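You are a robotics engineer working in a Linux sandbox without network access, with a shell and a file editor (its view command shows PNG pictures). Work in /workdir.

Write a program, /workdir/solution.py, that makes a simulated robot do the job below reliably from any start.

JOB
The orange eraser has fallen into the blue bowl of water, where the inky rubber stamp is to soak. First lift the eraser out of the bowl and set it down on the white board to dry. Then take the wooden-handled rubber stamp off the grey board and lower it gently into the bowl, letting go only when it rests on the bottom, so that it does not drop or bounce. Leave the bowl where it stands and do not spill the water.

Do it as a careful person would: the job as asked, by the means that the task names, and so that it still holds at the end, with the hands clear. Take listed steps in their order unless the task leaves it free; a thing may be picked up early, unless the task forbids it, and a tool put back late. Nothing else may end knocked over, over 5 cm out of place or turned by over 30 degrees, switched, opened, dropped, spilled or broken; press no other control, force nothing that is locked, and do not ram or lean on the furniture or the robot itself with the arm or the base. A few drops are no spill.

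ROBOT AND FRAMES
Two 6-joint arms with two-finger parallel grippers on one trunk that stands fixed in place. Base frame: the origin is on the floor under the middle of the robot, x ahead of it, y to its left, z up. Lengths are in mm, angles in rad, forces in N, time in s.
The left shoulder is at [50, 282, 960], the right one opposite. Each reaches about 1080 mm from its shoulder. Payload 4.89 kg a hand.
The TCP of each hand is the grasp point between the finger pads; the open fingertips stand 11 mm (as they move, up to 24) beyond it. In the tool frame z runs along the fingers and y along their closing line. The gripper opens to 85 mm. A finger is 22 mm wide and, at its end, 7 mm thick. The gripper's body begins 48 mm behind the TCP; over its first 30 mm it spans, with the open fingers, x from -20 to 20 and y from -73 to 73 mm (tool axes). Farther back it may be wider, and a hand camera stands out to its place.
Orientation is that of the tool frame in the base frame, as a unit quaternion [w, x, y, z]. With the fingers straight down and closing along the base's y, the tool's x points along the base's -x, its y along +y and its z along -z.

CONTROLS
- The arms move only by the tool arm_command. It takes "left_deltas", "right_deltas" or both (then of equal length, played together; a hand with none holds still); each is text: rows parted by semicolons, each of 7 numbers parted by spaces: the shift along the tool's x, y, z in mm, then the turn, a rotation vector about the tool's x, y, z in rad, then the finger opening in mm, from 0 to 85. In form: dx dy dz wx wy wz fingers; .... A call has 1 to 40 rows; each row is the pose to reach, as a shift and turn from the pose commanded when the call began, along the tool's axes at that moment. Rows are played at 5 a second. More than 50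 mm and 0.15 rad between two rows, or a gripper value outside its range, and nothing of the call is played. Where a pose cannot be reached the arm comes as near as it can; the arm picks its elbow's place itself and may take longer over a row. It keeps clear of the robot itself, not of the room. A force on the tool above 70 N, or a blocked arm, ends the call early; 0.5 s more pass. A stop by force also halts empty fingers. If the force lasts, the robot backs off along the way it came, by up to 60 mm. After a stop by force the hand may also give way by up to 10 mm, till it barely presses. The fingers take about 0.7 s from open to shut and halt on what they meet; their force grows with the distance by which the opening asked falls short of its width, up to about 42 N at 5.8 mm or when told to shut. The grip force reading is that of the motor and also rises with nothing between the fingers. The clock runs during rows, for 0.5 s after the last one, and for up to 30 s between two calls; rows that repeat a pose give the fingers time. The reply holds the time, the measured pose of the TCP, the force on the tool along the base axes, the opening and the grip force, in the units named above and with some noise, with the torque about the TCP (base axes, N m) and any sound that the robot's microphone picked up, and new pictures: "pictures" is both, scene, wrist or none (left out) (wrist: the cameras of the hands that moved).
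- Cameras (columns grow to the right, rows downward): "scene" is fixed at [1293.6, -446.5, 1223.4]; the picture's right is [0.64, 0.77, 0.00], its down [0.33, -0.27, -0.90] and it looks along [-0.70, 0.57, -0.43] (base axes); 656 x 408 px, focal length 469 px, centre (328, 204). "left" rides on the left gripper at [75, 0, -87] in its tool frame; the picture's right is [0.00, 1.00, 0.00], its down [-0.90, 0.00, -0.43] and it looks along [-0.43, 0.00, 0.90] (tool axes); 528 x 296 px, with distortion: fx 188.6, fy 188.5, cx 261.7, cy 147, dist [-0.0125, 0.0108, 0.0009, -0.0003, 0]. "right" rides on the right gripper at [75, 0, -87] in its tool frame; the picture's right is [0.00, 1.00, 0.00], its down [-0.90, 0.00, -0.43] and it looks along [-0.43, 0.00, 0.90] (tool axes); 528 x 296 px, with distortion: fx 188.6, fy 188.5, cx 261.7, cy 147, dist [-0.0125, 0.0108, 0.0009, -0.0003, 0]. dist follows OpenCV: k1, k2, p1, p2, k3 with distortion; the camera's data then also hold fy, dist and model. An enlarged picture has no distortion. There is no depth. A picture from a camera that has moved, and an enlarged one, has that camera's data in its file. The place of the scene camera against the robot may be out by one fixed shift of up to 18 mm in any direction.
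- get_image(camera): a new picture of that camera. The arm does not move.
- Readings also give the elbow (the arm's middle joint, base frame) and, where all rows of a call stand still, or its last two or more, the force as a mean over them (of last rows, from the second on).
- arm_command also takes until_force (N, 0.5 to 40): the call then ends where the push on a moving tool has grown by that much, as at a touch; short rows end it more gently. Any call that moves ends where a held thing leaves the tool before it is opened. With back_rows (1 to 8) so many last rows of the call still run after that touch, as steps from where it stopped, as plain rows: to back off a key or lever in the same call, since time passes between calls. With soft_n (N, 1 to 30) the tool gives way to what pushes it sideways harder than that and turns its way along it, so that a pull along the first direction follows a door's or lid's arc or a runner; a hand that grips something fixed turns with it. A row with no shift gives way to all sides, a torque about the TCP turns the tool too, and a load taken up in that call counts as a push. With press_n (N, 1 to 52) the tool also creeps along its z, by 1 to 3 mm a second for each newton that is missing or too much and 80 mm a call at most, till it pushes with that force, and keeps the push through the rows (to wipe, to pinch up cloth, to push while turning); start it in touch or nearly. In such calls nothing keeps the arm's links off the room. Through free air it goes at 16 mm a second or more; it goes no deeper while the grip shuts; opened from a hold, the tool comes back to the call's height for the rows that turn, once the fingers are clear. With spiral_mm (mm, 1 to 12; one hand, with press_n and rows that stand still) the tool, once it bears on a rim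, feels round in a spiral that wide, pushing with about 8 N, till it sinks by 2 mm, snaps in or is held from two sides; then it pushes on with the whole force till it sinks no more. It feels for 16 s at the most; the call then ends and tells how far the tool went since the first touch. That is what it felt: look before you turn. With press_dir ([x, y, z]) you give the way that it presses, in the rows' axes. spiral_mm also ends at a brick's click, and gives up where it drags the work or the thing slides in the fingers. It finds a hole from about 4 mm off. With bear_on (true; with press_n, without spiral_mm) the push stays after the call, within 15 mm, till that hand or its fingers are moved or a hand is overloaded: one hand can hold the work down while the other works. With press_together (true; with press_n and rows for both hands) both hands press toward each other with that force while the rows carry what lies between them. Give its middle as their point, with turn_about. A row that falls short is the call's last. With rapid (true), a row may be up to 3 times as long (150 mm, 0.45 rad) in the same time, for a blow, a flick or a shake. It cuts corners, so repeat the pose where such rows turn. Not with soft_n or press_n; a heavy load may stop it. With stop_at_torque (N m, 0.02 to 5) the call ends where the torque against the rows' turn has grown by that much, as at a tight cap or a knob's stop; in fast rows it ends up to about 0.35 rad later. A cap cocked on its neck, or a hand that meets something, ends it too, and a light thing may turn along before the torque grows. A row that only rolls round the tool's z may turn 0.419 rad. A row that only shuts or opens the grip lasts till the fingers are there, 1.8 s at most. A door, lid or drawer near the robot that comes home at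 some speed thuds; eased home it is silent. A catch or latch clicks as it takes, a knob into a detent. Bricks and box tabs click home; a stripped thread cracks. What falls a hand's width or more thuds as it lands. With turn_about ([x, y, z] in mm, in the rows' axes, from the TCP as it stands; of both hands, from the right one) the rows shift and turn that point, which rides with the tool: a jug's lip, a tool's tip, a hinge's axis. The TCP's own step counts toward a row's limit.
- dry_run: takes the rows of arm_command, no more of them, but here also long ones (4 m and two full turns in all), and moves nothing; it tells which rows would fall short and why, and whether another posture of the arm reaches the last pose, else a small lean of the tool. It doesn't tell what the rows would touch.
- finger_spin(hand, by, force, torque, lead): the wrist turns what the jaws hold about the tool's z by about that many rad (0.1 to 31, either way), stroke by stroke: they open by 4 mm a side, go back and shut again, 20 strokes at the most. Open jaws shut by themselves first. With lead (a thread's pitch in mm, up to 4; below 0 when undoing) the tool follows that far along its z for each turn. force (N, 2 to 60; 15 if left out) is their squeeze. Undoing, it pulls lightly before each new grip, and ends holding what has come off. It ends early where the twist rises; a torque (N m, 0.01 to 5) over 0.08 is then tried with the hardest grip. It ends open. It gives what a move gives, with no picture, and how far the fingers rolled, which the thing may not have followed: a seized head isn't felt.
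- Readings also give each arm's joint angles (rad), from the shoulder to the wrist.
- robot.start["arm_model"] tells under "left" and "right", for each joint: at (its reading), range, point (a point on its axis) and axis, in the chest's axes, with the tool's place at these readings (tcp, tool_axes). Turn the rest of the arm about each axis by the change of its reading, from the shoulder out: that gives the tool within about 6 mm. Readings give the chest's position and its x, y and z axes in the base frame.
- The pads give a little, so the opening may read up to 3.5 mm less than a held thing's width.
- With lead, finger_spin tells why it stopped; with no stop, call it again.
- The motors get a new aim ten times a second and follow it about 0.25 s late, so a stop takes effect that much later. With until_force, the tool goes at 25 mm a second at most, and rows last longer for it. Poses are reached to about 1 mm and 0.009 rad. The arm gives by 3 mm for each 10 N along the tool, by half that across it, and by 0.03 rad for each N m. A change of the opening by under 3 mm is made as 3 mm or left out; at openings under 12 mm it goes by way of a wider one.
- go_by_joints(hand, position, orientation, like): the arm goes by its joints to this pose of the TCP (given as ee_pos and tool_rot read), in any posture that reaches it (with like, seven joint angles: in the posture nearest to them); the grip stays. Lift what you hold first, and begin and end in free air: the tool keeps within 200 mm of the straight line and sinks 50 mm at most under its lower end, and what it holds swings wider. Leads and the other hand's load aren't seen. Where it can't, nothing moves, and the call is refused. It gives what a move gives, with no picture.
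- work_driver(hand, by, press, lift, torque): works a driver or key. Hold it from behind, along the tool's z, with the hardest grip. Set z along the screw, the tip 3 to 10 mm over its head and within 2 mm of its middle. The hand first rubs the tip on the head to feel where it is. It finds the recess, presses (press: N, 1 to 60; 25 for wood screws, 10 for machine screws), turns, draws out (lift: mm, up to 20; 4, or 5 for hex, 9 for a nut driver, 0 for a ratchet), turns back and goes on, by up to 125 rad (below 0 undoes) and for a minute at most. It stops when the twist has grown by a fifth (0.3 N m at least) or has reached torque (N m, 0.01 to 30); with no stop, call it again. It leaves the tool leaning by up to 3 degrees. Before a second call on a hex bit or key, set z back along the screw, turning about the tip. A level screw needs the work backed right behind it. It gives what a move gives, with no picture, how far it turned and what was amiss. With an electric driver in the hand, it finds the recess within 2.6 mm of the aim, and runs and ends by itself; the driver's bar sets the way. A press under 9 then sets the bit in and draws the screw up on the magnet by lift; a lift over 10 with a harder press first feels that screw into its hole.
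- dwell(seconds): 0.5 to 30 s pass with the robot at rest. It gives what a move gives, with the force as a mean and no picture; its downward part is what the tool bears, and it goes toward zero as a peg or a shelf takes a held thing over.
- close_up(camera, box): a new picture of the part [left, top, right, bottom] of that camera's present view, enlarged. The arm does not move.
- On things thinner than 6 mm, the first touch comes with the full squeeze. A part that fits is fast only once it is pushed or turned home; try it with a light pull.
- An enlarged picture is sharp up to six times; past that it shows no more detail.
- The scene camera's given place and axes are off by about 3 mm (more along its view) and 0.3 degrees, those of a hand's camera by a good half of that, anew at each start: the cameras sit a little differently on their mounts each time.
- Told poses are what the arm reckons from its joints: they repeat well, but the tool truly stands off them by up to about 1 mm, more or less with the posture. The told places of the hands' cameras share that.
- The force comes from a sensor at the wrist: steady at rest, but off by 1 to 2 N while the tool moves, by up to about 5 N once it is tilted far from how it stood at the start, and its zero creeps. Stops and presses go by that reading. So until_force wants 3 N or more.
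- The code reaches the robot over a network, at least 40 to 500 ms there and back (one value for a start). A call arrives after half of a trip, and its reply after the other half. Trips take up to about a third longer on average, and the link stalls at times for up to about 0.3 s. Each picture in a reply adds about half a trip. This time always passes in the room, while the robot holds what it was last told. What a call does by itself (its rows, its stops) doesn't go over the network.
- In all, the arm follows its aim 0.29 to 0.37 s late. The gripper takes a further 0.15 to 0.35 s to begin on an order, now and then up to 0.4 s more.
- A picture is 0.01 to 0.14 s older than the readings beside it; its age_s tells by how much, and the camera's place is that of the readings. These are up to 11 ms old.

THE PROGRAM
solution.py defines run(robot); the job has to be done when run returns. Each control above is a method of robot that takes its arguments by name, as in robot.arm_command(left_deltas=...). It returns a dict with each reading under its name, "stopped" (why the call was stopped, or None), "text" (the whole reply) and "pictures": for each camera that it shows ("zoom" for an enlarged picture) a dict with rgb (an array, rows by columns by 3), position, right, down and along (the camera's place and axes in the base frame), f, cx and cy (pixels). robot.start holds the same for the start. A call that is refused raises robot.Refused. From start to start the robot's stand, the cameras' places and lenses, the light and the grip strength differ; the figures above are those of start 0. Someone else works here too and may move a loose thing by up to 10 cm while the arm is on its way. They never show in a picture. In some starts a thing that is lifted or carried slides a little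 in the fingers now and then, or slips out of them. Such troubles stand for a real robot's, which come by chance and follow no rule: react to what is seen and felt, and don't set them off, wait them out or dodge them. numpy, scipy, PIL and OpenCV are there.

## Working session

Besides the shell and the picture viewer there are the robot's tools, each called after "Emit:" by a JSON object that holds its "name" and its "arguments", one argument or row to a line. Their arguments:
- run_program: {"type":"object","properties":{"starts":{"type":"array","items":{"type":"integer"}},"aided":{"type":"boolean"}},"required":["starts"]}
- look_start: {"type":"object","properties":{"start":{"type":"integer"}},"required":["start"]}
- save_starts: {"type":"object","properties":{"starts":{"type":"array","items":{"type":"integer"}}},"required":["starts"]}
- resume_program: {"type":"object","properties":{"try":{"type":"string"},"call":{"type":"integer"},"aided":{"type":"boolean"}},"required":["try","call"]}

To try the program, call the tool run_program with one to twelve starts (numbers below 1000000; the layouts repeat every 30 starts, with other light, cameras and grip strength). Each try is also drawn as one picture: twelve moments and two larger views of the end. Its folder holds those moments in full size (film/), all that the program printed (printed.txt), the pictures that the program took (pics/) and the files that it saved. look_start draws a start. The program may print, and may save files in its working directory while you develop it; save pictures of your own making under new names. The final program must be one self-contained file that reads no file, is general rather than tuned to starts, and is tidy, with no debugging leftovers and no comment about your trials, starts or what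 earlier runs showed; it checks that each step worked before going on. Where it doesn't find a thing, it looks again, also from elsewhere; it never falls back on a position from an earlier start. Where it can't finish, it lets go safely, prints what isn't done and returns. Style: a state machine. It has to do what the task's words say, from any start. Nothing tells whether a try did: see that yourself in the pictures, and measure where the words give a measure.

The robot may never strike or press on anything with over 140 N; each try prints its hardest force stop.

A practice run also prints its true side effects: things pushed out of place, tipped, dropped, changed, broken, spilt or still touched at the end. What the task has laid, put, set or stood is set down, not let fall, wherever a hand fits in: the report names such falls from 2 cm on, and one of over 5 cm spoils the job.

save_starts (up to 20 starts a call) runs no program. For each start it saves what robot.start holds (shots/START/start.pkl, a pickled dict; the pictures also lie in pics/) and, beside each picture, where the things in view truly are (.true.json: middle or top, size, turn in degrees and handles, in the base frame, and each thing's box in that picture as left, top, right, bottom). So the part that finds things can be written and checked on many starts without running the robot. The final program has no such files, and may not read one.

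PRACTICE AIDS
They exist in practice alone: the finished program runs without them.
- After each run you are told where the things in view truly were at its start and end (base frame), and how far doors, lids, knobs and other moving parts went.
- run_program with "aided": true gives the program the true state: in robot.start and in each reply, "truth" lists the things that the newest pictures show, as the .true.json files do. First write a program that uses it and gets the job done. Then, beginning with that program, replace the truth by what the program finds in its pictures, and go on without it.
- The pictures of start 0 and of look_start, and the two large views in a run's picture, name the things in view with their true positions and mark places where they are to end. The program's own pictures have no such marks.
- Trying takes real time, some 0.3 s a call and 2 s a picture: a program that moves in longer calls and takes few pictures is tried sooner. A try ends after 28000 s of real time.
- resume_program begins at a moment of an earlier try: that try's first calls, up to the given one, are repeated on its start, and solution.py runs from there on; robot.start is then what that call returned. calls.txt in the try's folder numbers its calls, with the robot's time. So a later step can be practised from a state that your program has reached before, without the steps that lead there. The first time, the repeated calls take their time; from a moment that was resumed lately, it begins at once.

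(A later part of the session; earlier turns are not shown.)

```bash
cd /workdir && ls && wc -l main.py main_v3.py && sed -n 1,420p main.py
```

```text
aided_v1.py
dbg_tail.py
exp_tail.py
fault_tail.py
geo.py
hue.py
lg.sh
main.py
main_v2.py
main_v3.py
mkf.py
mont.py
ov.py
ov2.py
pics
runs
shots
show.py
solution.py
start0
t1.py
t2.py
t3.py
th.py
tp.py
tp2.py
vision.py
vv.py
  1155 main.py
  1100 main_v3.py
  2255 total
"""Lift the eraser out of the bowl onto the white board, then stand the rubber stamp in the bowl.

Things are found with the hand cameras, by fitting their known shapes to the pictures. Heights are
confirmed by touch. A state machine (Worker) takes each of the two things through the same steps.
Lengths are in mm, angles in rad and forces in N; places are in the base frame unless said otherwise.
"""
import itertools
from collections import namedtuple

import cv2
import numpy as np
from scipy.optimize import least_squares
from scipy.spatial.transform import Rotation

# ---------------------------------------------------------------------------------------- geometry

UP = np.array([0.0, 0.0, 1.0])
FINGERS_DOWN = np.diag([-1.0, 1.0, -1.0])


class Pose(namedtuple("Pose", "pos rot")):
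    """A rigid frame: its origin and its axes (the columns of rot)."""

    def apply(self, points):
        return np.asarray(points) @ self.rot.T + self.pos

    def inverse(self):
        return Pose(-self.rot.T @ self.pos, self.rot.T)

    def then(self, local):
        return Pose(self.apply(local.pos), self.rot @ local.rot)

    def shifted(self, shift):
        return Pose(self.pos + shift, self.rot)


def turn(vector):
    return Rotation.from_rotvec(vector).as_matrix()


def unit(vector):
    return vector / np.linalg.norm(vector)


def apart(a, b):
    """Horizontal distance."""
    return np.linalg.norm((a - b)[..., :2], axis=-1)


def angle_between(rot_a, rot_b):
    return np.arccos(np.clip((np.trace(rot_a.T @ rot_b) - 1) / 2, -1, 1))


def tilt_of(pose):
    return np.arccos(np.clip(pose.rot[2, 2], -1, 1))


def turn_onto(axis, goal):
    """The shortest turn, as a rotation vector, that takes one direction to another."""
    across = np.cross(axis, goal)
    return across * np.arctan2(np.linalg.norm(across), axis @ goal) / (np.linalg.norm(across) + 1e-9)


def half_turned(pose):
    return Pose(pose.pos, pose.rot @ turn(np.pi * UP))


def tool_rot(yaw, pitch=0.0, roll=0.0):
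    """Fingers down and leaning by pitch towards the heading yaw; they close across that heading."""
    return Rotation.from_euler("ZYX", [yaw, -pitch, roll]).as_matrix() @ FINGERS_DOWN


def tool_angles(rot):
    return Rotation.from_matrix(rot @ FINGERS_DOWN).as_euler("ZYX") * [1, -1, 1]


def ramp(value, low, high):
    return np.clip((value - low) / (high - low), 0, 1)


def corners(low, high):
    return np.array(list(itertools.product(*zip(low, high))), float)


def rings(profile, count):
    """Points on a surface of revolution given as (radius, height) pairs."""
    angles = np.arange(count) * 2 * np.pi / count
    return np.array([[r * np.cos(a), r * np.sin(a), z] for r, z in profile for a in angles])


def plane(centre, reach, step, axes=np.eye(3)):
    """A square grid of points round centre, along the first two axes."""
    ticks = np.arange(-round(reach / step), round(reach / step) + 1) * step
    return centre + ticks[:, None, None] * axes[0] + ticks[None, :, None] * axes[1]


# ------------------------------------------------------------------------- the things and the hand

BOARD_SIZE = np.array([125.0, 85.0])
BOARD_THICKNESS = 2.0
RIM_RADIUS = 73.5
BOWL_HEIGHT = 68.0
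BOWL_WALL = np.array([(33.5, 8), (41, 12.5), (48, 19), (55, 28), (61.5, 39), (68, 54), (72, 68)])
BOWL_FLOOR = BOWL_WALL[0, 1]
CLEAR_HEIGHT = 95.0  # above the table: higher than the bowl and the standing stamp


class Shape(namedtuple("Shape", "name body parts blanks centre size redness rests")):
    """A thing in its own frame.

    body: points on its outside. parts: its convex, warm-coloured pieces. blanks: (outward normal,
    corners) of faces on them that lack the colour. centre, size: a ball round the coloured pieces.
    redness: the range of its hue. rests: the turns (rotation vectors) in which it can lie on a plane.
    """


# The origin is the middle of the orange sleeve; the bare end points along -x.
ERASER = Shape(
    name="eraser",
    body=corners((-42, -11, -6), (20, 11, 6)),
    parts=[corners((-19.5, -11.3, -6.2), (19.5, 11.3, 6.2))],
    blanks=[((end, 0, 0), corners((19.5 * end, -11.3, -6.2), (19.5 * end, 11.3, 6.2))) for end in (-1, 1)],
    centre=np.zeros(3), size=42, redness=(0.15, 0.45),
    rests=[(0, 0, 0), (np.pi / 2, 0, 0)])
ERASER_MIDDLE = np.array([-11.0, 0.0, 0.0])

# The origin is the middle of the knob, z runs from the rubber to the knob, the label faces +y.
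KNOB = rings([(7.4, -27), (15.2, -6), (15.5, 1), (12.6, 7.5), (7.5, 12), (0.5, 15)], 14)
STAMP = Shape(
    name="stamp",
    body=np.vstack([KNOB, corners((-31, -16, -58), (31, 16, -45)), corners((-29, -14, -62), (29, 14, -58))]),
    parts=[corners((-30.6, -15.2, -57.5), (30.6, 15.2, -46.5)), rings([(9, -46.5), (7.4, -27)], 10), KNOB],
    blanks=[((0, 1, 0), corners((-24.3, 15.2, -57.5), (24.3, 15.2, -49.2)))],
    centre=np.array([0.0, 0.0, -27.0]), size=64, redness=(0.03, 0.19),
    rests=[(0, 0, 0), (np.pi / 2, 0, 0), (-np.pi / 2, 0, 0), (0, 1.92, 0)])
STAMP_FOOT = np.array([0.0, 0.0, -62.0])

PALM = ((-20, -40, -80), (20, 40, -58))
BEHIND_FINGERS = [PALM, ((-42, -42, -290), (42, 42, -80)), ((40, -24, -125), (106, 24, -76))]


def fingertip(opening):
    """How far the fingertips stand beyond the TCP."""
    return np.sqrt(57.0 ** 2 - (opening / 2 - 5.5) ** 2) - 32.4


def finger_boxes(opening):
    """The two fingers as boxes (low corner, high corner) in the tool frame, the two tips first."""
    inner, tip = opening / 2, fingertip(opening)
    outline = [(0, inner + 7), (15, inner + 9), (38, inner + 14), (47, inner + 31), (tip + 74, max(inner + 31, 67))]
    boxes = []
    for front, back in zip((0, 15, 38, 45, 55, 65, 80), (15, 38, 45, 55, 65, 80, 115)):
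        outer, half = np.interp(back, *zip(*outline)), 11 if back <= 38 else 14 if back <= 65 else 20
        boxes += [((-half, inner, tip - back), (half, outer, tip - front)),
                  ((-half, -outer, tip - back), (half, -inner, tip - front))]
    return boxes


def box_points(boxes):
    return np.vstack([corners(*box) for box in boxes])


# ------------------------------------------------------------------------------------------ vision

class View:
    """A hand camera's picture, as layers that can be read at points of the room."""

    def __init__(self, picture, tool, opening):
        self.origin = np.asarray(picture["position"], float)
        self.axes = np.array([picture[name] for name in ("right", "down", "along")], float)
        self.focal = np.array([picture["f"], picture.get("fy", picture["f"])])
        self.centre = np.array([picture["cx"], picture["cy"]])
        self.dist = picture.get("dist", np.zeros(5))
        rgb = cv2.GaussianBlur(picture["rgb"].astype(np.float32), (0, 0), 0.7) + 4
        self.seen = self.beside_hand(rgb.shape[:2], tool, opening)
        low = rgb.min(axis=2)
        cloth, white = np.percentile(low[self.seen > 0], [22, 97])
        warm, red = np.log(rgb[..., 0] / rgb[..., 2]), np.log(rgb[..., 0] / rgb[..., 1])
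        neutral = (self.seen > 0) & (low > 2 * cloth) & (rgb.max(axis=2) < 254) & (abs(warm - 0.1) < 0.3)
        if neutral.any():  # take out the colour cast
            warm, red = warm - np.median(warm[neutral]), red - np.median(red[neutral])
        lit = ramp(rgb[..., 0] / cloth, 0.9, 1.2)
        self.level = np.log(low / white)
        self.pale = ramp(low / cloth, 1.5, 2.1) * ramp(-abs(warm), -0.4, -0.25) * ramp(red, -0.22, -0.12)
        self.coloured = ramp(warm * lit, 0.2, 0.32)
        self.redness = self.coloured * (red - warm / 4)  # tells orange from wood, wet or dry

    def beside_hand(self, shape, tool, opening):
        """1 where the camera's own hand does not hide the room."""
        seen = np.ones(shape, np.uint8)
        for box in finger_boxes(opening) + [PALM]:
            outline = self.pixels(tool.apply(corners(*box)), distort=False).astype(np.int32)
            cv2.fillConvexPoly(seen, cv2.convexHull(outline), 0)
        return cv2.erode(seen, np.ones((7, 7))).astype(np.float32)

    def pixels(self, points, distort=True):
        local = (points - self.origin) @ self.axes.T
        flat = np.clip(local[..., :2] / np.maximum(local[..., 2:], 1), -9, 9)
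        if distort:
            k1, k2, p1, p2, k3 = self.dist
            x, y = flat[..., 0], flat[..., 1]
            r2 = np.minimum(x * x + y * y, 4)
            gain = 1 + r2 * (k1 + r2 * (k2 + r2 * k3))
            flat = np.stack([x * gain + 2 * p1 * x * y + p2 * (r2 + 2 * x * x),
                             y * gain + 2 * p2 * x * y + p1 * (r2 + 2 * y * y)], axis=-1)
        return flat * self.focal + self.centre

    def read(self, points, *layers):
        """The named layers at a 2D array of points; 0 outside the picture."""
        where = self.pixels(points).astype(np.float32)
        return [cv2.remap(getattr(self, name).astype(np.float32), where, None, cv2.INTER_LINEAR)
                for name in layers]


def mean_under(kernel, values, seen, least):
    """Mean of the seen values under a sliding kernel; NaN where too little of it is seen."""
    kernel = (kernel / kernel.sum()).astype(np.float32)
    share = cv2.filter2D(seen, -1, kernel, borderType=cv2.BORDER_CONSTANT)
    total = cv2.filter2D(values * seen, -1, kernel, borderType=cv2.BORDER_CONSTANT)
    return np.where(share > least, total / np.maximum(share, least), np.nan)


def peak(score):
    score = np.nan_to_num(score, nan=-1)
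    index = np.unravel_index(score.argmax(), score.shape)
    return score[index], index


def find_bowl(views, near, reach, heights):
    """The middle of the bowl's rim: a pale disc of the right size with a darker surround."""
    radius = np.linalg.norm(plane(np.zeros(3), 88, 4), axis=2) - RIM_RADIUS
    best, rim = 0.45, None
    for height in heights:
        grid = plane(np.array([near[0], near[1], height]), reach + 90, 4)
        scores = []
        for view in views:
            pale, seen = view.read(grid, "pale", "seen")
            scores.append(mean_under((radius > -14) & (radius < -3), pale, seen, 0.55)
                          - mean_under((radius > 3) & (radius < 12), pale, seen, 0.5))
        score, index = peak(np.mean(scores, axis=0))
        if score > best:
            best, rim = score, grid[index]
    return None if rim is None else fit_rim(views, rim)


def fit_rim(views, rim):
    """Fit the rim's circle to the edges where the pale inside ends."""

    def misfit(middle):
        hits = eyes + (edges - eyes) * ((middle[2] - eyes[:, 2]) / (edges[:, 2] - eyes[:, 2]))[:, None]
        return np.linalg.norm(hits - middle, axis=1) - RIM_RADIUS

    spokes = rings([(1, 0)], 120)
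    for width in (14, 6, 3):
        points = rim + spokes[:, None] * (RIM_RADIUS + np.linspace(-width, width, 61))[None, :, None]
        eyes, edges = [], []
        for view in views:
            level, seen = view.read(points, "level", "seen")
            smooth = cv2.GaussianBlur(np.exp(level), (0, 0), 8 / width, sigmaY=0.1)
            index = np.gradient(smooth, axis=1).argmin(axis=1)
            good = (seen.min(axis=1) > 0.9) & (np.ptp(level, axis=1) > 0.4) & (index > 1) & (index < 59)
            edges.append(points[good, index[good]])
            eyes.append(np.tile(view.origin, (good.sum(), 1)))
        eyes, edges = np.vstack(eyes), np.vstack(edges)
        if len(edges) < 45:
            return None
        rim = least_squares(misfit, rim, loss="cauchy", f_scale=width / 6).x
    return rim if (abs(misfit(rim)) < 1.5).sum() >= 40 else None


def find_board(views, near, reach):
    """The white board's top: a bright rectangle of the right size with a dark surround."""
    grid = plane(near, reach + 80, 2.5)
    offsets = plane(np.zeros(3), 90, 2.5)
    best, board = 0.6, None
    for view in views:
        pale, level, seen = view.read(grid, "pale", "level", "seen")
        white = pale * ramp(level, -0.55, -0.3)
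        for yaw in np.radians(np.arange(0, 180, 6)):
            rot = turn(yaw * UP)
            outside = (abs(offsets @ rot)[..., :2] - BOARD_SIZE / 2).max(axis=2)
            score, index = peak(mean_under((outside > -14) & (outside < -2), white, seen, 0.6)
                                - mean_under((outside > 2) & (outside < 9), pale, seen, 0.55))
            if score > best:
                best, board = score, Pose(grid[index], rot)
    return board


class Patch:
    """The warm-coloured pixels of a view round a point, in mm across the line of sight."""

    def __init__(self, view, centre, reach):
        self.origin = view.origin
        self.distance = np.linalg.norm(centre - view.origin)
        sight = unit(centre - view.origin)
        across = unit(np.cross(view.axes[1], sight))
        self.axes = np.array([across, np.cross(sight, across), sight])
        layers = view.read(plane(centre, reach, 0.75, self.axes), "coloured", "redness", "seen")
        mask, redness, seen = [cv2.GaussianBlur(layer, (0, 0), 1.7)[::3, ::3] for layer in layers]
        seen = seen > 0.8
        self.blobs = cv2.connectedComponents((mask > 0.5).astype(np.uint8))[1][seen]
        self.points = plane(np.zeros(3), reach, 0.75)[::3, ::3, :2][seen].astype(np.float32)
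        self.mask, self.redness = mask[seen], redness[seen]

    def outside(self, points):
        """Signed distance of the patch's points from the outline of a convex body."""
        local = (points - self.origin) @ self.axes.T
        hull = cv2.convexHull((local[:, :2] * self.distance / local[:, 2:]).astype(np.float32))[:, 0]
        sides = np.roll(hull, -1, axis=0) - hull
        normals = sides[:, ::-1] * np.float32([1, -1]) / (np.linalg.norm(sides, axis=1, keepdims=True) + 1e-6)
        return (normals @ self.points.T - (normals * hull).sum(axis=1, keepdims=True)).max(axis=0)

    def cover(self, shape, pose, blur=0.8):
        """How far the coloured silhouette of a shape covers each point, from 0 to 1."""

        def within(bodies):
            distance = np.min([self.outside(pose.apply(body)) for body in bodies], axis=0)
            return 0.5 - 0.5 * np.tanh(distance / (2 * blur))

        cover = within(shape.parts)
        for normal, face in shape.blanks:
            facing = (pose.rot @ normal) @ unit(self.origin - pose.apply(face[0]))
            if facing > 0.02:
                cover -= ramp(facing, 0.02, 0.2) * within([face])
        return np.maximum(cover, 0)

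    def overlap(self, shape, pose):
        """Overlap of the silhouette with the blobs that it meets, from 0 to 1; 0 if their hue is wrong."""
        cover = self.cover(shape, pose) > 0.5
        blobs = np.isin(self.blobs, self.blobs[cover]) & (self.blobs > 0)
        both = cover & blobs
        if both.sum() < 30:
            return 0.0
        redness = np.median(self.redness[both] / self.mask[both])
        return both.sum() / (cover | blobs).sum() if shape.redness[0] < redness < shape.redness[1] else 0.0


# How firmly a fit is tied to its start: three shifts, then three turns, along the base axes.
RESTING = np.array([0, 0, 3, 5, 5, 0.0])
SLIDING = np.array([3, 3, 0.05, 0.05, 0.05, 0.02])
FREE = np.array([0.02, 0.02, 0.1, 0.1, 0.1, 0.02])

Fit = namedtuple("Fit", "pose overlap")


def fit_shape(patches, shape, start, stiffness):
    """Shift and turn a shape until its silhouettes match the patches (damped Gauss-Newton)."""

    def posed(change):
        return Pose(start.pos + change[:3], turn(change[3:] / 30) @ start.rot)

    def misfit(change):
        pose = posed(change)
        return np.concatenate([patch.cover(shape, pose, blur) - patch.mask for patch in patches]
                              + [change * stiffness])

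    change = np.zeros(6)
    for blur in (2.0, 0.8):
        damping, now = 0.05, misfit(change)
        for _ in range(15):
            slopes = np.array([misfit(change + nudge) - now for nudge in 0.1 * np.eye(6)]) / 0.1
            step = -np.linalg.solve(slopes @ slopes.T + damping * np.eye(6), slopes @ now)
            trial = misfit(change + step)
            if trial @ trial < now @ now:
                change, now = change + step, trial
            else:
                damping *= 8
            if abs(step).max() < 0.1 * blur:
                break
    pose = posed(change)
    return Fit(pose, np.mean([patch.overlap(shape, pose) for patch in patches]))


def best_fit(patches, shape, starts, stiffness, count):
    """The best of the fits from the count most promising starts."""
    starts = sorted(starts, key=lambda start: sum(((patch.cover(shape, start, 2.0) - patch.mask) ** 2).sum()
                                                  for patch in patches))
    fits = [fit_shape(patches, shape, start, stiffness) for start in starts[:count]]
    return max(fits, key=lambda fit: fit.overlap)


def refit(view, shape, pose, stiffness):
    """Follow a thing from where it was believed to be."""
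    starts = [pose, half_turned(pose)] if shape is STAMP else [pose]  # the label may have been out of sight
    return best_fit([Patch(view, pose.apply(shape.centre), shape.size)], shape, starts, stiffness, 2)


def find_blobs(view, near, reach):
    """Middles of the thing-sized warm blobs on the level of near, the nearest first."""
    grid = plane(near, reach + 50, 2)
    coloured, seen = view.read(grid, "coloured", "seen")
    _, _, stats, middles = cv2.connectedComponentsWithStats((coloured * seen > 0.5).astype(np.uint8))
    blobs = [grid[round(row), round(column)] for (column, row), area
             in zip(middles[1:], 4 * stats[1:, cv2.CC_STAT_AREA]) if 250 < area < 7000]
    return sorted((blob for blob in blobs if apart(blob, near) < reach), key=lambda blob: apart(blob, near))


def fit_blob(views, shape, blob, room):
    """The pose of a thing that shows as this blob in the first view: lying flat, else leaning."""
    sight = (blob - views[0].origin) / (blob[2] - views[0].origin[2])

    def placed(rot):
        """The shape in this attitude on the line of sight, touching the ground."""
        middle = blob
        for _ in range(3):
            body = middle + (shape.body - shape.centre) @ rot.T
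            middle = middle + sight * (room.ground(body) - body[:, 2]).max() * 0.9
        return Pose(middle - rot @ shape.centre, rot)

    def starts(turns):
        return [placed(turn(yaw * UP) @ turn(lean)) for lean in turns for yaw in np.radians(range(0, 360, 20))]

    resting = starts(shape.rests)
    patches = [Patch(view, resting[0].apply(shape.centre), shape.size) for view in views]
    fit = best_fit(patches, shape, resting, RESTING, 6)
    if len(views) > 1 and 0 < fit.overlap < 0.9:
        leans = [np.multiply(axis, angle) for axis in ((1, 0, 0), (-1, 0, 0), (0, 1, 0)) for angle in (0.5, 1.0)]
        leaning = best_fit(patches, shape, [fit.pose] + resting + starts(leans), FREE, 10)
        if leaning.overlap > fit.overlap + 0.06:
            return leaning
```

```bash
cd /workdir && sed -n 420,800p main.py
```

```text
            return leaning
    return fit


def find_thing(views, shape, near, reach, room):
    """The best match for the eraser or the stamp round a place, or None."""
    best, least = None, 0.62
    for blob in find_blobs(views[0], np.array([near[0], near[1], room.table + 22]), reach)[:12]:
        fit = fit_blob(views, shape, blob, room)
        score = fit.overlap - apart(blob, near) / 2000
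        if score > least:
            best, least = Fit(fit.pose, score), score
        if fit.overlap > 0.9:
            break
    return best


def bare_end_back(view, pose, room):
    """The eraser's pose turned so that its bare end, which the sleeve's outline leaves open, is at -x."""
    options = [pose, half_turned(pose)]
    if room.in_bowl(pose.pos):
        return min(options, key=lambda option: apart(option.apply(ERASER_MIDDLE), room.rim))
    end = plane(np.array([-31.0, 0.0, 0.0]), 4, 2)
    return max(options, key=lambda option: view.read(option.apply(end) + 5 * UP, "level")[0].mean())


# ---------------------------------------------------------------------------------------- the room

class Room:
    """What is known of the table and the things on it."""

    def __init__(self):
        self.rim = None
        self.board = None
        self.things = {}
        self.free_spot = None  # where the stamp stood

    @property
    def table(self):
        return self.rim[2] - BOWL_HEIGHT

    @property
    def bowl_floor(self):
        return self.rim + (BOWL_FLOOR - BOWL_HEIGHT) * UP

    def in_bowl(self, point):
        """Whether a point lies in the bowl or over it, rather than beside it or under its side."""
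        radius = apart(point, self.rim)
        wall = np.interp(radius, *BOWL_WALL.T)
        return (radius < RIM_RADIUS) & (point[..., 2] - self.table > np.minimum(wall - 8, 0.6 * wall))

    def ground(self, points):
        """Height of what lies under the points of one body: the bowl's inside, or the table."""
        if self.in_bowl(points.mean(axis=0)):
            return self.table + np.interp(apart(points, self.rim), *BOWL_WALL.T)
        return np.full(len(points), self.table + BOARD_THICKNESS)

    def obstacles(self, handled):
        """Points on the bowl and on the thing that is not being handled."""
        others = [pose.apply(shape.body) for shape in (ERASER, STAMP) if shape is not handled
                  for pose in [self.things.get(shape.name)] if pose is not None]
        return np.vstack([rings(BOWL_WALL + [1.5, 0], 48) + self.rim - BOWL_HEIGHT * UP] + others)

    def clearance(self, tool, opening, obstacles):
        """The least distance of the hand, fingertips aside, from the obstacles and the table."""
        boxes = np.array(finger_boxes(opening)[2:] + BEHIND_FINGERS, float)
        local = tool.inverse().apply(obstacles)[:, None]
        gaps = np.maximum(np.maximum(boxes[:, 0] - local, local - boxes[:, 1]), 0)
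        lowest = tool.apply(box_points(BEHIND_FINGERS))[:, 2].min()
        return min(np.linalg.norm(gaps, axis=2).min(), lowest - self.table - 15)

    def rise_to_clear(self, tool, opening, held=None):
        """How far a hand, with the points of what it holds (tool frame), must rise to pass over all."""
        points = box_points(finger_boxes(opening)[:2] + BEHIND_FINGERS)
        rise = self.table + CLEAR_HEIGHT - tool.apply(points)[:, 2].min()
        if held is not None:
            rise = max(rise - 10, self.rim[2] + 17 - tool.apply(held)[:, 2].min())
        return max(rise, 0.0)


# --------------------------------------------------------------------------------------- the hands

class Trouble(Exception):
    """A step did not go as planned."""


class Hand:
    """One arm with its gripper and camera."""

    def __init__(self, robot, side):
        self.robot, self.side, self.reply = robot, side, robot.start
        self.opening = 85.0
        model = robot.start["arm_model"][side]
        joints = np.array(model["point"]) + robot.start["chest position"]
        across, tcp = np.array(model["axis"][1]), np.array(model["tcp"]) + robot.start["chest position"]
        links = np.diff(joints[[1, 3, 4]], axis=0)
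        self.base = joints[0]
        self.arm_length = np.linalg.norm(links - np.outer(links @ across, across), axis=1).sum()
        self.side_offset = (joints[6] - joints[0]) @ across
        self.wrist_length = abs((joints[6] - joints[5]) @ model["axis"][5])
        self.tool_length = abs((tcp - joints[5]) @ model["axis"][6])
        self.outward = np.sign(self.base[1])
        self.parking = Pose(self.base + [490, -70 * self.outward, 140], tool_rot(0))

    @property
    def tool(self):
        w, x, y, z = self.reply[self.side + "_tool_rot"]
        return Pose(np.array(self.reply[self.side + "_ee_pos"]), Rotation.from_quat([x, y, z, w]).as_matrix())

    @property
    def width(self):
        return self.reply[self.side + "_grip_width"]

    def heading(self, point):
        """The direction of the arm's plane when the wrist is at this point."""
        x, y = (point - self.base)[:2]
        return np.arctan2(y, x) - np.arcsin(np.clip(self.side_offset / np.hypot(x, y), -1, 1))

    def spare(self, tool):
        """The length that the arm has to spare at a pose; -inf where the wrist is out of its range."""
        wrist = tool.pos - self.tool_length * tool.rot[:, 2]
        heading = self.heading(wrist)
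        cos, sin = np.cos(heading), np.sin(heading)
        x, y, z = tool.rot[:, 2]
        link = unit(np.array([-z * cos, -z * sin, x * cos + y * sin]))
        end = wrist - self.wrist_length * link - self.base
        stretch = np.hypot(end[0] * cos + end[1] * sin, end[2])
        return self.arm_length - stretch if tool.rot[:, 0] @ link < 0.95 and z < -0.55 else -np.inf

    def wrist_turn(self, tool):
        """The tool's yaw against the arm's heading."""
        yaw = np.arctan2(-tool.rot[1, 0], -tool.rot[0, 0])
        return (yaw - self.heading(tool.pos) + np.pi) % (2 * np.pi) - np.pi

    def angles(self, tool):
        """Yaw, pitch and roll, the yaw counted from the arm's heading so that the wrist never wraps."""
        return np.array([self.heading(tool.pos) + self.wrist_turn(tool), *tool_angles(tool.rot)[1:]])

    def command(self, rows, **options):
        text = "; ".join(" ".join(f"{value:.4f}" for value in row) for row in rows)
        try:
            self.reply = self.robot.arm_command(**{self.side + "_deltas": text}, **options)
        except self.robot.Refused as refusal:
            raise Trouble(f"a move was refused: {refusal}") from None
        return self.reply["stopped"]

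    def follow(self, poses, **options):
        """Pass through one pose a row; tells why the move ended early, if it did."""
        for first in range(0, len(poses), 40):
            here = self.tool.inverse()
            steps = [here.then(pose) for pose in poses[first:first + 40]]
            stopped = self.command([[*step.pos, *Rotation.from_matrix(step.rot).as_rotvec(), self.opening]
                                    for step in steps], **options)
            if stopped:
                return stopped
        return None

    def move(self, goal, speed=140.0):
        """Go smoothly to a pose through free air."""
        start = self.tool
        first, last = self.angles(start), self.angles(goal)
        count = int(max(np.linalg.norm(goal.pos - start.pos) * 5 / speed, abs(last - first).sum() / 0.085)) + 2
        shares = np.arange(1, count + 1) / count
        stopped = self.follow([Pose(start.pos + share * (goal.pos - start.pos),
                                    tool_rot(*(first + share * (last - first))))
                               for share in shares ** 2 * (3 - 2 * shares)])
        if stopped:
            raise Trouble(stopped)
        if np.linalg.norm(self.tool.pos - goal.pos) > 8:
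            raise Trouble("the arm fell short of its goal")

    def feel(self, goal, speed, force):
        """Go straight and slowly to a pose; tells whether something stopped the hand on the way."""
        start = self.tool.pos
        count = int(np.linalg.norm(goal.pos - start) * 5 / speed) + 1
        poses = [Pose(start + (goal.pos - start) * (row + 1) / count, goal.rot) for row in range(count)]
        return self.follow(poses, until_force=force) is not None

    def grip(self, opening, rows=1):
        """Drive the fingers to an opening, in so many steps."""
        steps = np.linspace(self.width, opening, rows + 1)[1:].clip(0, 85)
        self.opening = opening
        self.command([[0] * 6 + [step] for step in steps])

    def support(self):
        """The upward force on the tool at rest."""
        self.reply = self.robot.dwell(seconds=0.6)
        return self.reply[self.side + "_contact_force"][2]

    def look(self):
        picture = self.robot.get_image(camera=self.side)["pictures"][self.side]
        return View(picture, self.tool, self.width)

    def viewpoint(self, point, sideways=0.0, distance=180.0):
        """The most upright pose from which the camera sees a point clear of the fingers, or None."""
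        for pitch in np.arange(0.1, 0.75, 0.05):
            rot = tool_rot(self.heading(point), pitch)
            tool = Pose(point - rot @ [28, sideways, distance], rot)
            if self.spare(tool) > 15:
                return tool
        return None


# ---------------------------------------------------------------------------------------- planning

# width: of the thing between the pads. depth: how far the fingertips are to pass the gripped point.
Grasp = namedtuple("Grasp", "cost point rot opening width depth")
Plan = namedtuple("Plan", "cost hand hover tool opening width targets")
LEANS = np.arange(-18, 19) * 0.05


def eraser_grasps(pose):
    """Across the eraser near its middle; failing that askew, so that the pads turn it, or end to end."""
    along = np.arctan2(pose.rot[1, 0], pose.rot[0, 0])
    width = np.ptp(pose.apply(ERASER.body) @ tool_rot(along)[:, 1])
    ways = [(0.6 * abs(skew), skew, slide, (max(width, 20) + 22 * abs(np.sin(skew))) / np.cos(skew) + spare, width)
            for skew, spare in ((0, 16), (-0.3, 12), (0.3, 12), (-0.55, 12), (0.55, 12)) for slide in (0, -7, 7)]
    ways.append((0.7, np.pi / 2, 0, 76, 62))
    for flip, pitch, roll in itertools.product((0, np.pi), LEANS[::2], (0, -0.05, 0.05, -0.1, 0.1, -0.2, 0.2)):
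        for penalty, skew, slide, opening, width in ways:
            yield Grasp(penalty + pitch ** 2 + 6 * roll ** 2 + 0.003 * abs(slide),
                        pose.apply(ERASER_MIDDLE + [slide, 0, 0]), tool_rot(along + flip + skew, pitch, roll),
                        opening, width, 12)


def stamp_grasps(pose):
    """By the knob, the pads parallel to the stamp's axis; a fallen one also by its neck or its block."""
    axis = pose.rot[:, 2]
    towards = np.arctan2(axis[1], axis[0])
    yaws = np.radians(range(0, 360, 10)) if tilt_of(pose) < 0.12 else (towards, towards + np.pi)
    for yaw, pitch in itertools.product(yaws, LEANS):
        rot = tool_rot(yaw, pitch)
        yield Grasp(pitch ** 2 + 2 * (1 + rot[:, 2] @ axis), pose.pos, rot, 53, 31, 22)
        if tilt_of(pose) > 0.8 and abs(rot[:, 2] @ axis) < 0.45:
            for roll in (0, -0.1, 0.1, -0.2, 0.2, -0.35, 0.35):
                yield Grasp(2 + pitch ** 2 + roll ** 2 + (rot[:, 2] @ axis) ** 2, pose.apply([0, 0, -29.0]),
                            tool_rot(yaw, pitch, roll), 40, 21, 12)
            if abs(pose.rot[2, 1]) > 0.9:
                for end in (-24, 24):
                    yield Grasp(3 + pitch ** 2, pose.apply([end, 0, -54.0]), tool_rot(yaw + np.pi / 2, pitch),
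                                33, 17, 10)


def placings(shape, rot, middle, spot):
    """Poses of a thing in one attitude at every yaw, touching the level of spot with middle over it."""
    for yaw in np.radians(range(0, 360, 10)):
        turned = turn(yaw * UP) @ rot
        height = -((shape.body - middle) @ turned.T)[:, 2].min()
        yield Pose(spot + height * UP - turned @ middle, turned)


def eraser_along_board(room, pose, ups):
    for up in ups:
        for target in placings(ERASER, turn(turn_onto(up, UP)) @ pose.rot, ERASER_MIDDLE, room.board.pos):
            yield abs(target.rot[:, 0] @ room.board.rot[:, 1]), target


# Each of the following gives, with a cost, the poses into which a thing that is now at pose may be put.

def flat_on_board(room, pose):
    return eraser_along_board(room, pose, [up for up in (pose.rot[:, 2], -pose.rot[:, 2]) if up[2] > -0.5])


def edgewise_on_board(room, pose):
    return eraser_along_board(room, pose, [pose.rot[:, 1] * np.sign(pose.rot[2, 1])])


def upright_in_bowl(room, pose):
    upright = turn(turn_onto(pose.rot[:, 2], UP)) @ pose.rot
    return ((0.0, target) for target in placings(STAMP, upright, STAMP_FOOT, room.bowl_floor))


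def upright_on_table(room, pose):
    """Also leaning by no more than lets the stamp settle on its foot."""
    righting = turn_onto(pose.rot[:, 2], UP)
    for lean in (0, 0.25, 0.5) if abs(pose.rot[2, 0]) > 0.8 else (0, 0.25):
        rot = turn(righting - lean * unit(righting)) @ pose.rot
        for target in placings(STAMP, rot, STAMP_FOOT, room.free_spot):
            yield 3 * lean ** 2, target


def lying_on_table(room, pose):
    """With the knob towards the robot, so that a hand can come from that end."""
    axis = pose.rot[:, 2]
    rot = pose.rot if axis[2] < 0 else turn(turn_onto(axis, axis * [1, 1, 0])) @ pose.rot
    return ((1 + target.rot[0, 2], target) for target in placings(STAMP, rot, STAMP.centre, room.free_spot)
            if target.rot[0, 2] < -0.5)


def eraser_goals(pose):
    """Where to take the eraser, by preference. On its edge, it may have to be laid flat in a second go."""
    return [flat_on_board] + [edgewise_on_board] * int(abs(pose.rot[2, 2]) < 0.7)


def stamp_goals(pose):
    """Where to take the stamp, by preference. A fallen one is first stood up, or laid so that it can be."""
    return [upright_in_bowl] if tilt_of(pose) < 0.25 else [upright_on_table, lying_on_table]


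def plan_put(room, hand, shape, tool, pose, targets, opening, turn_cost):
    """The cost and the tool pose that bring a thing, at pose with the tool at tool, to its best target."""
    hold = pose.inverse().then(tool)
    held, obstacles = hold.inverse().apply(shape.body), room.obstacles(shape)
    options = [(penalty, target.then(hold)) for penalty, target in targets(room, pose)]
    options = [(penalty + turn_cost * angle_between(put.rot, tool.rot), put) for penalty, put in options]
    best = np.inf, None
    for cost, put in sorted(options, key=lambda option: option[0]):
        if cost >= best[0]:
            break
        spare = hand.spare(put)
        if spare > 3:
            spare = min(spare, hand.spare(put.shifted(room.rise_to_clear(put, opening, held) * UP)))
            cost += 0.01 * max(16 - spare, 0)
            if spare > 3 and cost < best[0] and room.clearance(put, opening, obstacles) > 3:
                best = cost, put
    return best


def plan_pick(room, hands, shape, grasps, targets):
    """The best grasp from which a hand, rather the first one, can go on to a target; or None."""
    pose, obstacles = room.things[shape.name], room.obstacles(shape)
    options = [(grasp.cost + 0.1 * rank + 0.02 * hand.wrist_turn(Pose(grasp.point, grasp.rot)) ** 2, hand, grasp)
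               for grasp in grasps(pose) for rank, hand in enumerate(hands)]
    best = Plan(np.inf, *[None] * 6)
    for cost, hand, grasp in sorted(options, key=lambda option: option[0]):
        if cost >= best.cost:
            break
        along, opening = grasp.rot[:, 2], grasp.opening
        tool = Pose(grasp.point + (grasp.depth - fingertip(opening)) * along, grasp.rot)
        if hand.spare(tool.shifted(-15 * along)) < 12:
            continue
        tips = tool.apply(box_points(finger_boxes(opening)[:2]))
        gap, least_depth = (4, 4) if shape is STAMP else (0, -3)
        backed = next((back for back in range(grasp.depth - least_depth + 1)
                       if ((tips - back * along)[:, 2] - room.ground(tips - back * along)).min() >= gap), None)
        if backed is None:
            continue
        tool = tool.shifted(-backed * along)
        rise = room.rise_to_clear(tool, opening, tool.inverse().apply(pose.apply(shape.body)))
        for way_out in (UP, along / along[2]):
            hover = tool.shifted(rise * way_out)
            if min(hand.spare(tool), hand.spare(hover)) < 12:
                continue
            clearance = min(room.clearance(tool.shifted(share * rise * way_out), opening, obstacles)
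                            for share in (0, 0.25, 0.5, 0.75))
            total = cost + 0.01 * max(9 - clearance, 0) ** 2
            if clearance > 1 and total < best.cost:
                total += plan_put(room, hand, shape, tool, pose, targets, opening, 0.2)[0]
                if total < best.cost:
                    best = Plan(total, hand, hover, tool, opening, grasp.width, targets)
    return None if best.hand is None else best


# ----------------------------------------------------------------------------------- state machine

Job = namedtuple("Job", "shape grasps goals text")
JOBS = [Job(ERASER, eraser_grasps, eraser_goals, "the eraser is not set down on the white board"),
        Job(STAMP, stamp_grasps, stamp_goals, "the stamp is not standing in the bowl")]
MOST_TROUBLES = 14
MOST_STEPS = 200


class Worker:
    """Each state is a method that does one step, checks it and returns the next state."""

    def __init__(self, robot):
        self.hands = [Hand(robot, "left"), Hand(robot, "right")]
        self.hand = None
        self.room = Room()
        self.job = JOBS[0]
        self.set_down = set()  # names of the things that this robot has put in their places
        self.done = set()  # names of those that it has since seen there
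        self.plan = None
        self.hold = None  # pose of the held thing in the tool frame
        self.misread = None  # what a fit makes of the held stamp, in the stamp's own frame
        self.put = None
        self.surveys = 0
        self.troubles = 0

    def run(self):
        state = self.survey
```

```bash
cd /workdir && sed -n 800,1160p main.py
```

```text
        state = self.survey
        for _ in range(MOST_STEPS):
            try:
                state = state()
            except Trouble as trouble:
                print(f"{self.job.shape.name}, {state.__name__}: {trouble}")
                self.troubles += 1
                state = self.survey if state in (self.survey, self.find) else self.recover
            if state is None:
                print("Done: the eraser lies on the white board and the stamp stands in the bowl.")
                return
            if self.troubles > MOST_TROUBLES:
                break
        self.give_up()

    # helpers

    @property
    def thing(self):
        return self.room.things[self.job.shape.name]

    @property
    def held(self):
        return None if self.hold is None else self.hold.apply(self.job.shape.body)

    @property
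    def soaking(self):
        """Whether the present plan brings the stamp into the bowl."""
        return self.plan.targets is upright_in_bowl

    def rise(self, hand):
        """Take a hand straight up until it is over everything."""
        if self.room.rim is not None:
            rise = self.room.rise_to_clear(hand.tool, hand.width, self.held)
            if rise > 3:
                hand.move(hand.tool.shifted(rise * UP), 45)

    def park(self, hand):
        if np.linalg.norm(hand.tool.pos - hand.parking.pos) > 20:
            self.rise(hand)
            hand.move(hand.parking)

    def use(self, hand):
        """Work with this hand, the other one out of the way."""
        for other in self.hands:
            if other is not hand:
                self.park(other)
        self.hand = hand

    def look_from(self, point, sideways=0.0, distance=180.0):
        tool = self.hand.viewpoint(np.array([point[0], point[1], self.room.table + 15]), sideways, distance)
        if tool is None:
            raise Trouble("no place to look from is within reach")
        self.hand.move(tool, 140 if self.hold is None else 70)
        return self.hand.look()

    def see_bowl(self, view):
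        """Update the bowl from a view; tells whether it shows."""
        rim = find_bowl([view], self.room.rim, 120, [self.room.rim[2]])
        if rim is None or abs(rim[2] - self.room.rim[2]) > 15:
            return False
        if self.hold is not None:  # keep the height by which the held thing was measured, so that errors cancel
            rim = rim + (rim - view.origin) * (self.room.rim - rim)[2] / (rim - view.origin)[2]
        self.room.rim = rim
        return True

    def see_board(self, view):
        """Update the white board from a view; tells whether it shows."""
        board = find_board([view], self.room.board.pos, 120)
        self.room.board = board or self.room.board
        return board is not None

    def see_target(self, view):
        return self.see_board(view) if self.job.shape is ERASER else self.see_bowl(view)

    def see_held_stamp(self, view):
        """Update how the stamp sits in the fingers."""
        tool = self.hand.tool
        expected = tool.then(self.hold).then(self.misread)
        patch = Patch(view, expected.apply(STAMP.centre), STAMP.size)
        fit = fit_shape([patch], STAMP, expected, SLIDING)
        better = fit.overlap > max(patch.overlap(STAMP, expected) + 0.05, 0.6)
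        if better and fit.pose.pos[2] < expected.pos[2] + 3:  # it cannot slide upwards
            print("stamp: it has slid in the fingers")
            self.hold = tool.inverse().then(fit.pose).then(self.misread.inverse())

    def aim(self, turn_cost):
        """Plan the put from the way that the thing is now held."""
        tool = self.hand.tool
        _, self.put = plan_put(self.room, self.hand, self.job.shape, tool, tool.then(self.hold),
                               self.plan.targets, self.plan.opening, turn_cost)
        if self.put is None:
            raise Trouble("its place is out of reach")

    def check_held(self):
        least = 8 if self.job.shape is ERASER else 12
        if not least < self.hand.width < max(self.plan.width, 20) + 8:
            raise Trouble("the fingers do not hold it")

    def touch_down(self, goal):
        """Lower the held thing slowly until the ground bears it, near the height of goal."""
        hand = self.hand
        free = hand.support()
        for _ in range(8):
            touched = hand.feel(goal.shifted((-14 if self.soaking else -35) * UP), 5, 3)
            self.check_held()
            if not touched:
                raise Trouble("it met no ground")
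            hand.follow([hand.tool.shifted(-depth * UP) for depth in (0.5, 1.0)])
            if hand.support() > free + 1.5:
                self.check_held()
                return
        raise Trouble("the ground does not bear it")

    def hop(self, goal):
        """Lift the held thing a little and set it down again nearby."""
        self.hand.move(self.hand.tool.shifted(4 * UP), 20)
        self.hand.move(goal.shifted(5 * UP), 20)
        self.touch_down(goal)

    def in_place(self):
        """Whether the job's thing is where it belongs."""
        if self.job.shape is STAMP:
            off = self.thing.apply(STAMP_FOOT) - self.room.bowl_floor
            return np.linalg.norm(off[:2]) < 12 and off[2] < 8 and tilt_of(self.thing) < 0.25
        sleeve = self.room.board.inverse().apply(self.thing.apply(ERASER.parts[0]))
        return (abs(sleeve[:, :2]) < BOARD_SIZE / 2).all() and abs(self.thing.rot[2, 2]) > 0.9

    # states

    def survey(self):
        """Look over the table with both hands, each time from elsewhere, and find all the things."""
        ahead, aside = [(0, 0), (-70, 110), (-70, -110), (-160, 0), (50, 0)][self.surveys % 5]
        self.surveys += 1
        views = []
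        for hand in sorted(self.hands, key=lambda hand: -aside * hand.outward):
            self.rise(hand)
            hand.opening = 85.0
            hand.move(Pose(hand.base + [680 + ahead, aside - 240 * hand.outward, 100], tool_rot(0, 0.25)))
            views.append(hand.look())
        front = np.mean([hand.tool.pos for hand in self.hands], axis=0) + [100, 0, 0]
        room = self.room
        rim = find_bowl(views, front, 420, front[2] - np.arange(100, 420, 15))
        if rim is None:
            raise Trouble("the bowl is not to be seen")
        room.rim = rim
        room.board = find_board(views, rim + (BOARD_THICKNESS - BOWL_HEIGHT) * UP, 420) or room.board
        for shape in (ERASER, STAMP):
            fits = [fit for fit in (find_thing([view], shape, rim, 400, room) for view in views) if fit]
            if fits:
                room.things[shape.name] = max(fits, key=lambda fit: fit.overlap).pose
        room.things.setdefault(ERASER.name, Pose(room.bowl_floor, np.eye(3)))
        if room.board is None or STAMP.name not in room.things:
            raise Trouble("the white board or the stamp is not to be seen")
        return self.find

    def find(self):
        """Look closely, from two sides, at the job's thing; go on to the next job if it is in place."""
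        shape, room, near = self.job.shape, self.room, self.thing.apply(self.job.shape.centre)
        between = (near + (room.board.pos if shape is ERASER else room.rim)) / 2
        self.use(min(self.hands, key=lambda hand: apart(between, hand.base) - 50 * (hand is self.hand)))
        for sides, distance in (((-50, 50), 180), ((110, 0), 230), ((-110, 0), 230)):
            views = [self.look_from(near, sideways, distance) for sideways in sides]
            any(self.see_bowl(view) for view in sorted(views, key=lambda view: apart(view.origin, room.rim)))
            fit = find_thing(views, shape, near, distance, room)
            if fit:
                break
        else:
            raise Trouble("it is not where it was last seen")
        room.things[shape.name] = bare_end_back(views[0], fit.pose, room) if shape is ERASER else fit.pose
        if shape.name in self.set_down:
            if any(self.see_target(view) for view in views) and self.in_place():
                return self.next_job
            print(f"{shape.name}: not in its place")
            self.set_down.remove(shape.name)
        if shape is STAMP and not room.in_bowl(self.thing.pos) and tilt_of(self.thing) < 0.25:
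            if room.free_spot is None or apart(room.free_spot, room.rim) < 160:
                room.free_spot = self.thing.apply(STAMP_FOOT)
        return self.choose_grasp

    def choose_grasp(self):
        """Plan the pick together with the put."""
        job, hands = self.job, sorted(self.hands, key=lambda hand: hand is not self.hand)
        for targets in job.goals(self.thing):
            plan = plan_pick(self.room, hands, job.shape, job.grasps, targets)
            if plan:
                self.plan = plan
                return self.approach
        raise Trouble("no grasp is within reach")

    def approach(self):
        """Come down round the thing with open fingers, checking on the way that it has not moved."""
        plan, shape = self.plan, self.job.shape
        hand, tool = plan.hand, plan.tool
        self.use(hand)
        hand.opening = plan.opening
        hand.move(plan.hover)
        view = hand.look()
        fit = refit(view, shape, self.thing, RESTING)
        if fit.overlap < 0.6:
            raise Trouble("it has moved")
        turned = min(angle_between(pose.rot, self.thing.rot) for pose in (fit.pose, half_turned(fit.pose)))
        shifted = apart(fit.pose.pos, self.thing.pos)
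        self.room.things[shape.name] = fit.pose
        if shifted > 4 or turned > 0.15:
            self.see_bowl(view)
            return self.choose_grasp
        way_out = (plan.hover.pos - tool.pos) / (plan.hover.pos - tool.pos)[2]
        touched = hand.feel(tool.shifted(10 * way_out), 20, 4)
        if shape is ERASER:  # thin: the fingertips go right down to the ground, and back to leave room to close
            touched = touched or hand.feel(tool.shifted(-10 * way_out), 5, 3)
        else:
            touched = touched or hand.feel(tool, 8, 3)
        if hand.tool.pos[2] > tool.pos[2] + 8:
            raise Trouble("the fingers met something on the way down")
        if touched:
            closing = fingertip(plan.width) - fingertip(plan.opening)
            hand.move(hand.tool.shifted((closing + 0.5) * way_out))
        return self.grasp

    def grasp(self):
        hand, shape = self.hand, self.job.shape
        if self.soaking:
            fit = refit(hand.look(), shape, self.thing, RESTING)
            if fit.overlap < 0.45 or apart(fit.pose.pos, self.thing.pos) > 9:
                raise Trouble("it has moved")
        hand.grip(max(self.plan.width - 4, 0), 4)
        hand.grip(0)
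        self.check_held()
        pose = self.thing
        if self.soaking:
            view = hand.look()
            pose = refit(view, shape, pose, RESTING).pose
            patch = Patch(view, pose.apply(shape.centre), shape.size)
            self.misread = pose.inverse().then(fit_shape([patch], shape, pose, SLIDING).pose)
        self.hold = hand.tool.inverse().then(pose)
        return self.lift

    def lift(self):
        self.hand.move(self.plan.hover, 35)
        self.check_held()
        return self.carry

    def carry(self):
        """Bring the thing over its place, and look there, until the two agree."""
        hand, room = self.hand, self.room
        self.rise(hand)
        for _ in range(5):
            self.aim(0.2)
            above = self.put.shifted(room.rise_to_clear(self.put, hand.width, self.held) * UP)
            hand.move(above, 70)
            self.check_held()
            view = hand.look()
            if self.soaking:
                self.see_held_stamp(view)
            if (self.soaking or self.job.shape is ERASER) and not self.see_target(view):
                target = room.board.pos if self.job.shape is ERASER else room.rim
                if not any(self.see_target(self.look_from(target, sideways, 230)) for sideways in (0, 90, -90)):
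                    raise Trouble("its place is not to be seen")
                continue
            self.aim(3)
            if apart(self.put.pos, hand.tool.pos) < 8 and angle_between(self.put.rot, hand.tool.rot) < 0.1:
                return self.lower
        raise Trouble("it does not come to rest over its place")

    def lower(self):
        """Lower the thing until the ground bears it."""
        hand = self.hand
        hand.move(Pose(self.put.pos + (hand.tool.pos - self.put.pos)[2] * UP, self.put.rot), 40)
        blocked = hand.feel(self.put.shifted(24 * UP), 20, 4)
        self.check_held()
        if self.soaking and not blocked:
            view = hand.look()
            self.see_held_stamp(view)
            self.see_bowl(view)
            self.aim(3)
            if apart(self.put.pos, hand.tool.pos) > 10 or angle_between(self.put.rot, hand.tool.rot) > 0.15:
                raise Trouble("it is no longer over its place")
            hand.move(self.put.shifted(20 * UP), 20)
        self.touch_down(self.put)
        if hand.tool.pos[2] > self.put.pos[2] + 22:
            raise Trouble("it rests on something too high")
        return self.centre if self.soaking else self.release

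    def centre(self):
        """The stamp stands safely only on the flat middle of the bottom: if it rests higher, feel for that."""
        hand = self.hand
        best = hand.tool
        if best.pos[2] > self.put.pos[2] + 1.5:
            length, width = best.then(self.hold).rot.T[:2] * [1, 1, 0]
            for step in (3 * width, -3 * width, 2 * length, -2 * length):
                for _ in range(4):
                    self.hop(best.shifted(step))
                    if hand.tool.pos[2] > best.pos[2] - 0.3:
                        break
                    best = hand.tool
            self.hop(best)
        if not -5 < (hand.tool.pos - self.put.pos)[2] < 12:
            raise Trouble("what it rests on is not the bowl's bottom")
        return self.release

    def release(self):
        hand, name = self.hand, self.job.shape.name
        self.room.things[name] = hand.tool.then(self.hold)
        self.hold = None
        hand.grip(self.plan.opening, 6)
        if self.soaking or self.job.shape is ERASER:
            self.set_down.add(name)
        self.rise(hand)
        return self.find

    def next_job(self):
        """After the eraser comes the stamp; after the stamp, a last look at the eraser."""
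        self.done.add(self.job.shape.name)
        if self.job is JOBS[1] or STAMP.name not in self.done:
            self.job = JOBS[1 - JOBS.index(self.job)]
            self.done.discard(self.job.shape.name)
            return self.find
        for hand in self.hands:
            self.park(hand)
        return None

    def recover(self):
        """Carry on with a thing that is still held; else back away and look for it again."""
        hand = self.hand
        if self.hold is not None:
            hand.support()
            if hand.width > 8:
                return self.carry
            self.room.things[self.job.shape.name] = hand.tool.then(self.hold)
            self.hold = None
        elif hand.opening == 0:
            hand.grip(self.plan.opening, 3)
        self.rise(hand)
        return self.find

    def give_up(self):
        """Set down what is held where it came from, clear the hands and say what is not done."""
        try:
            if self.hold is not None:
                self.rise(self.hand)
                self.hand.move(self.plan.hover, 70)
                self.hand.feel(self.plan.tool.shifted(-10 * UP), 8, 3)
                self.hold = None
                self.hand.grip(self.plan.opening, 6)
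            for hand in self.hands:
                self.park(hand)
        except Trouble as trouble:
            print(f"The hands could not be cleared: {trouble}")
        for job in JOBS:
            if job.shape.name not in self.done:
                print(f"Not done: {job.text}.")


def run(robot):
    Worker(robot).run()
```

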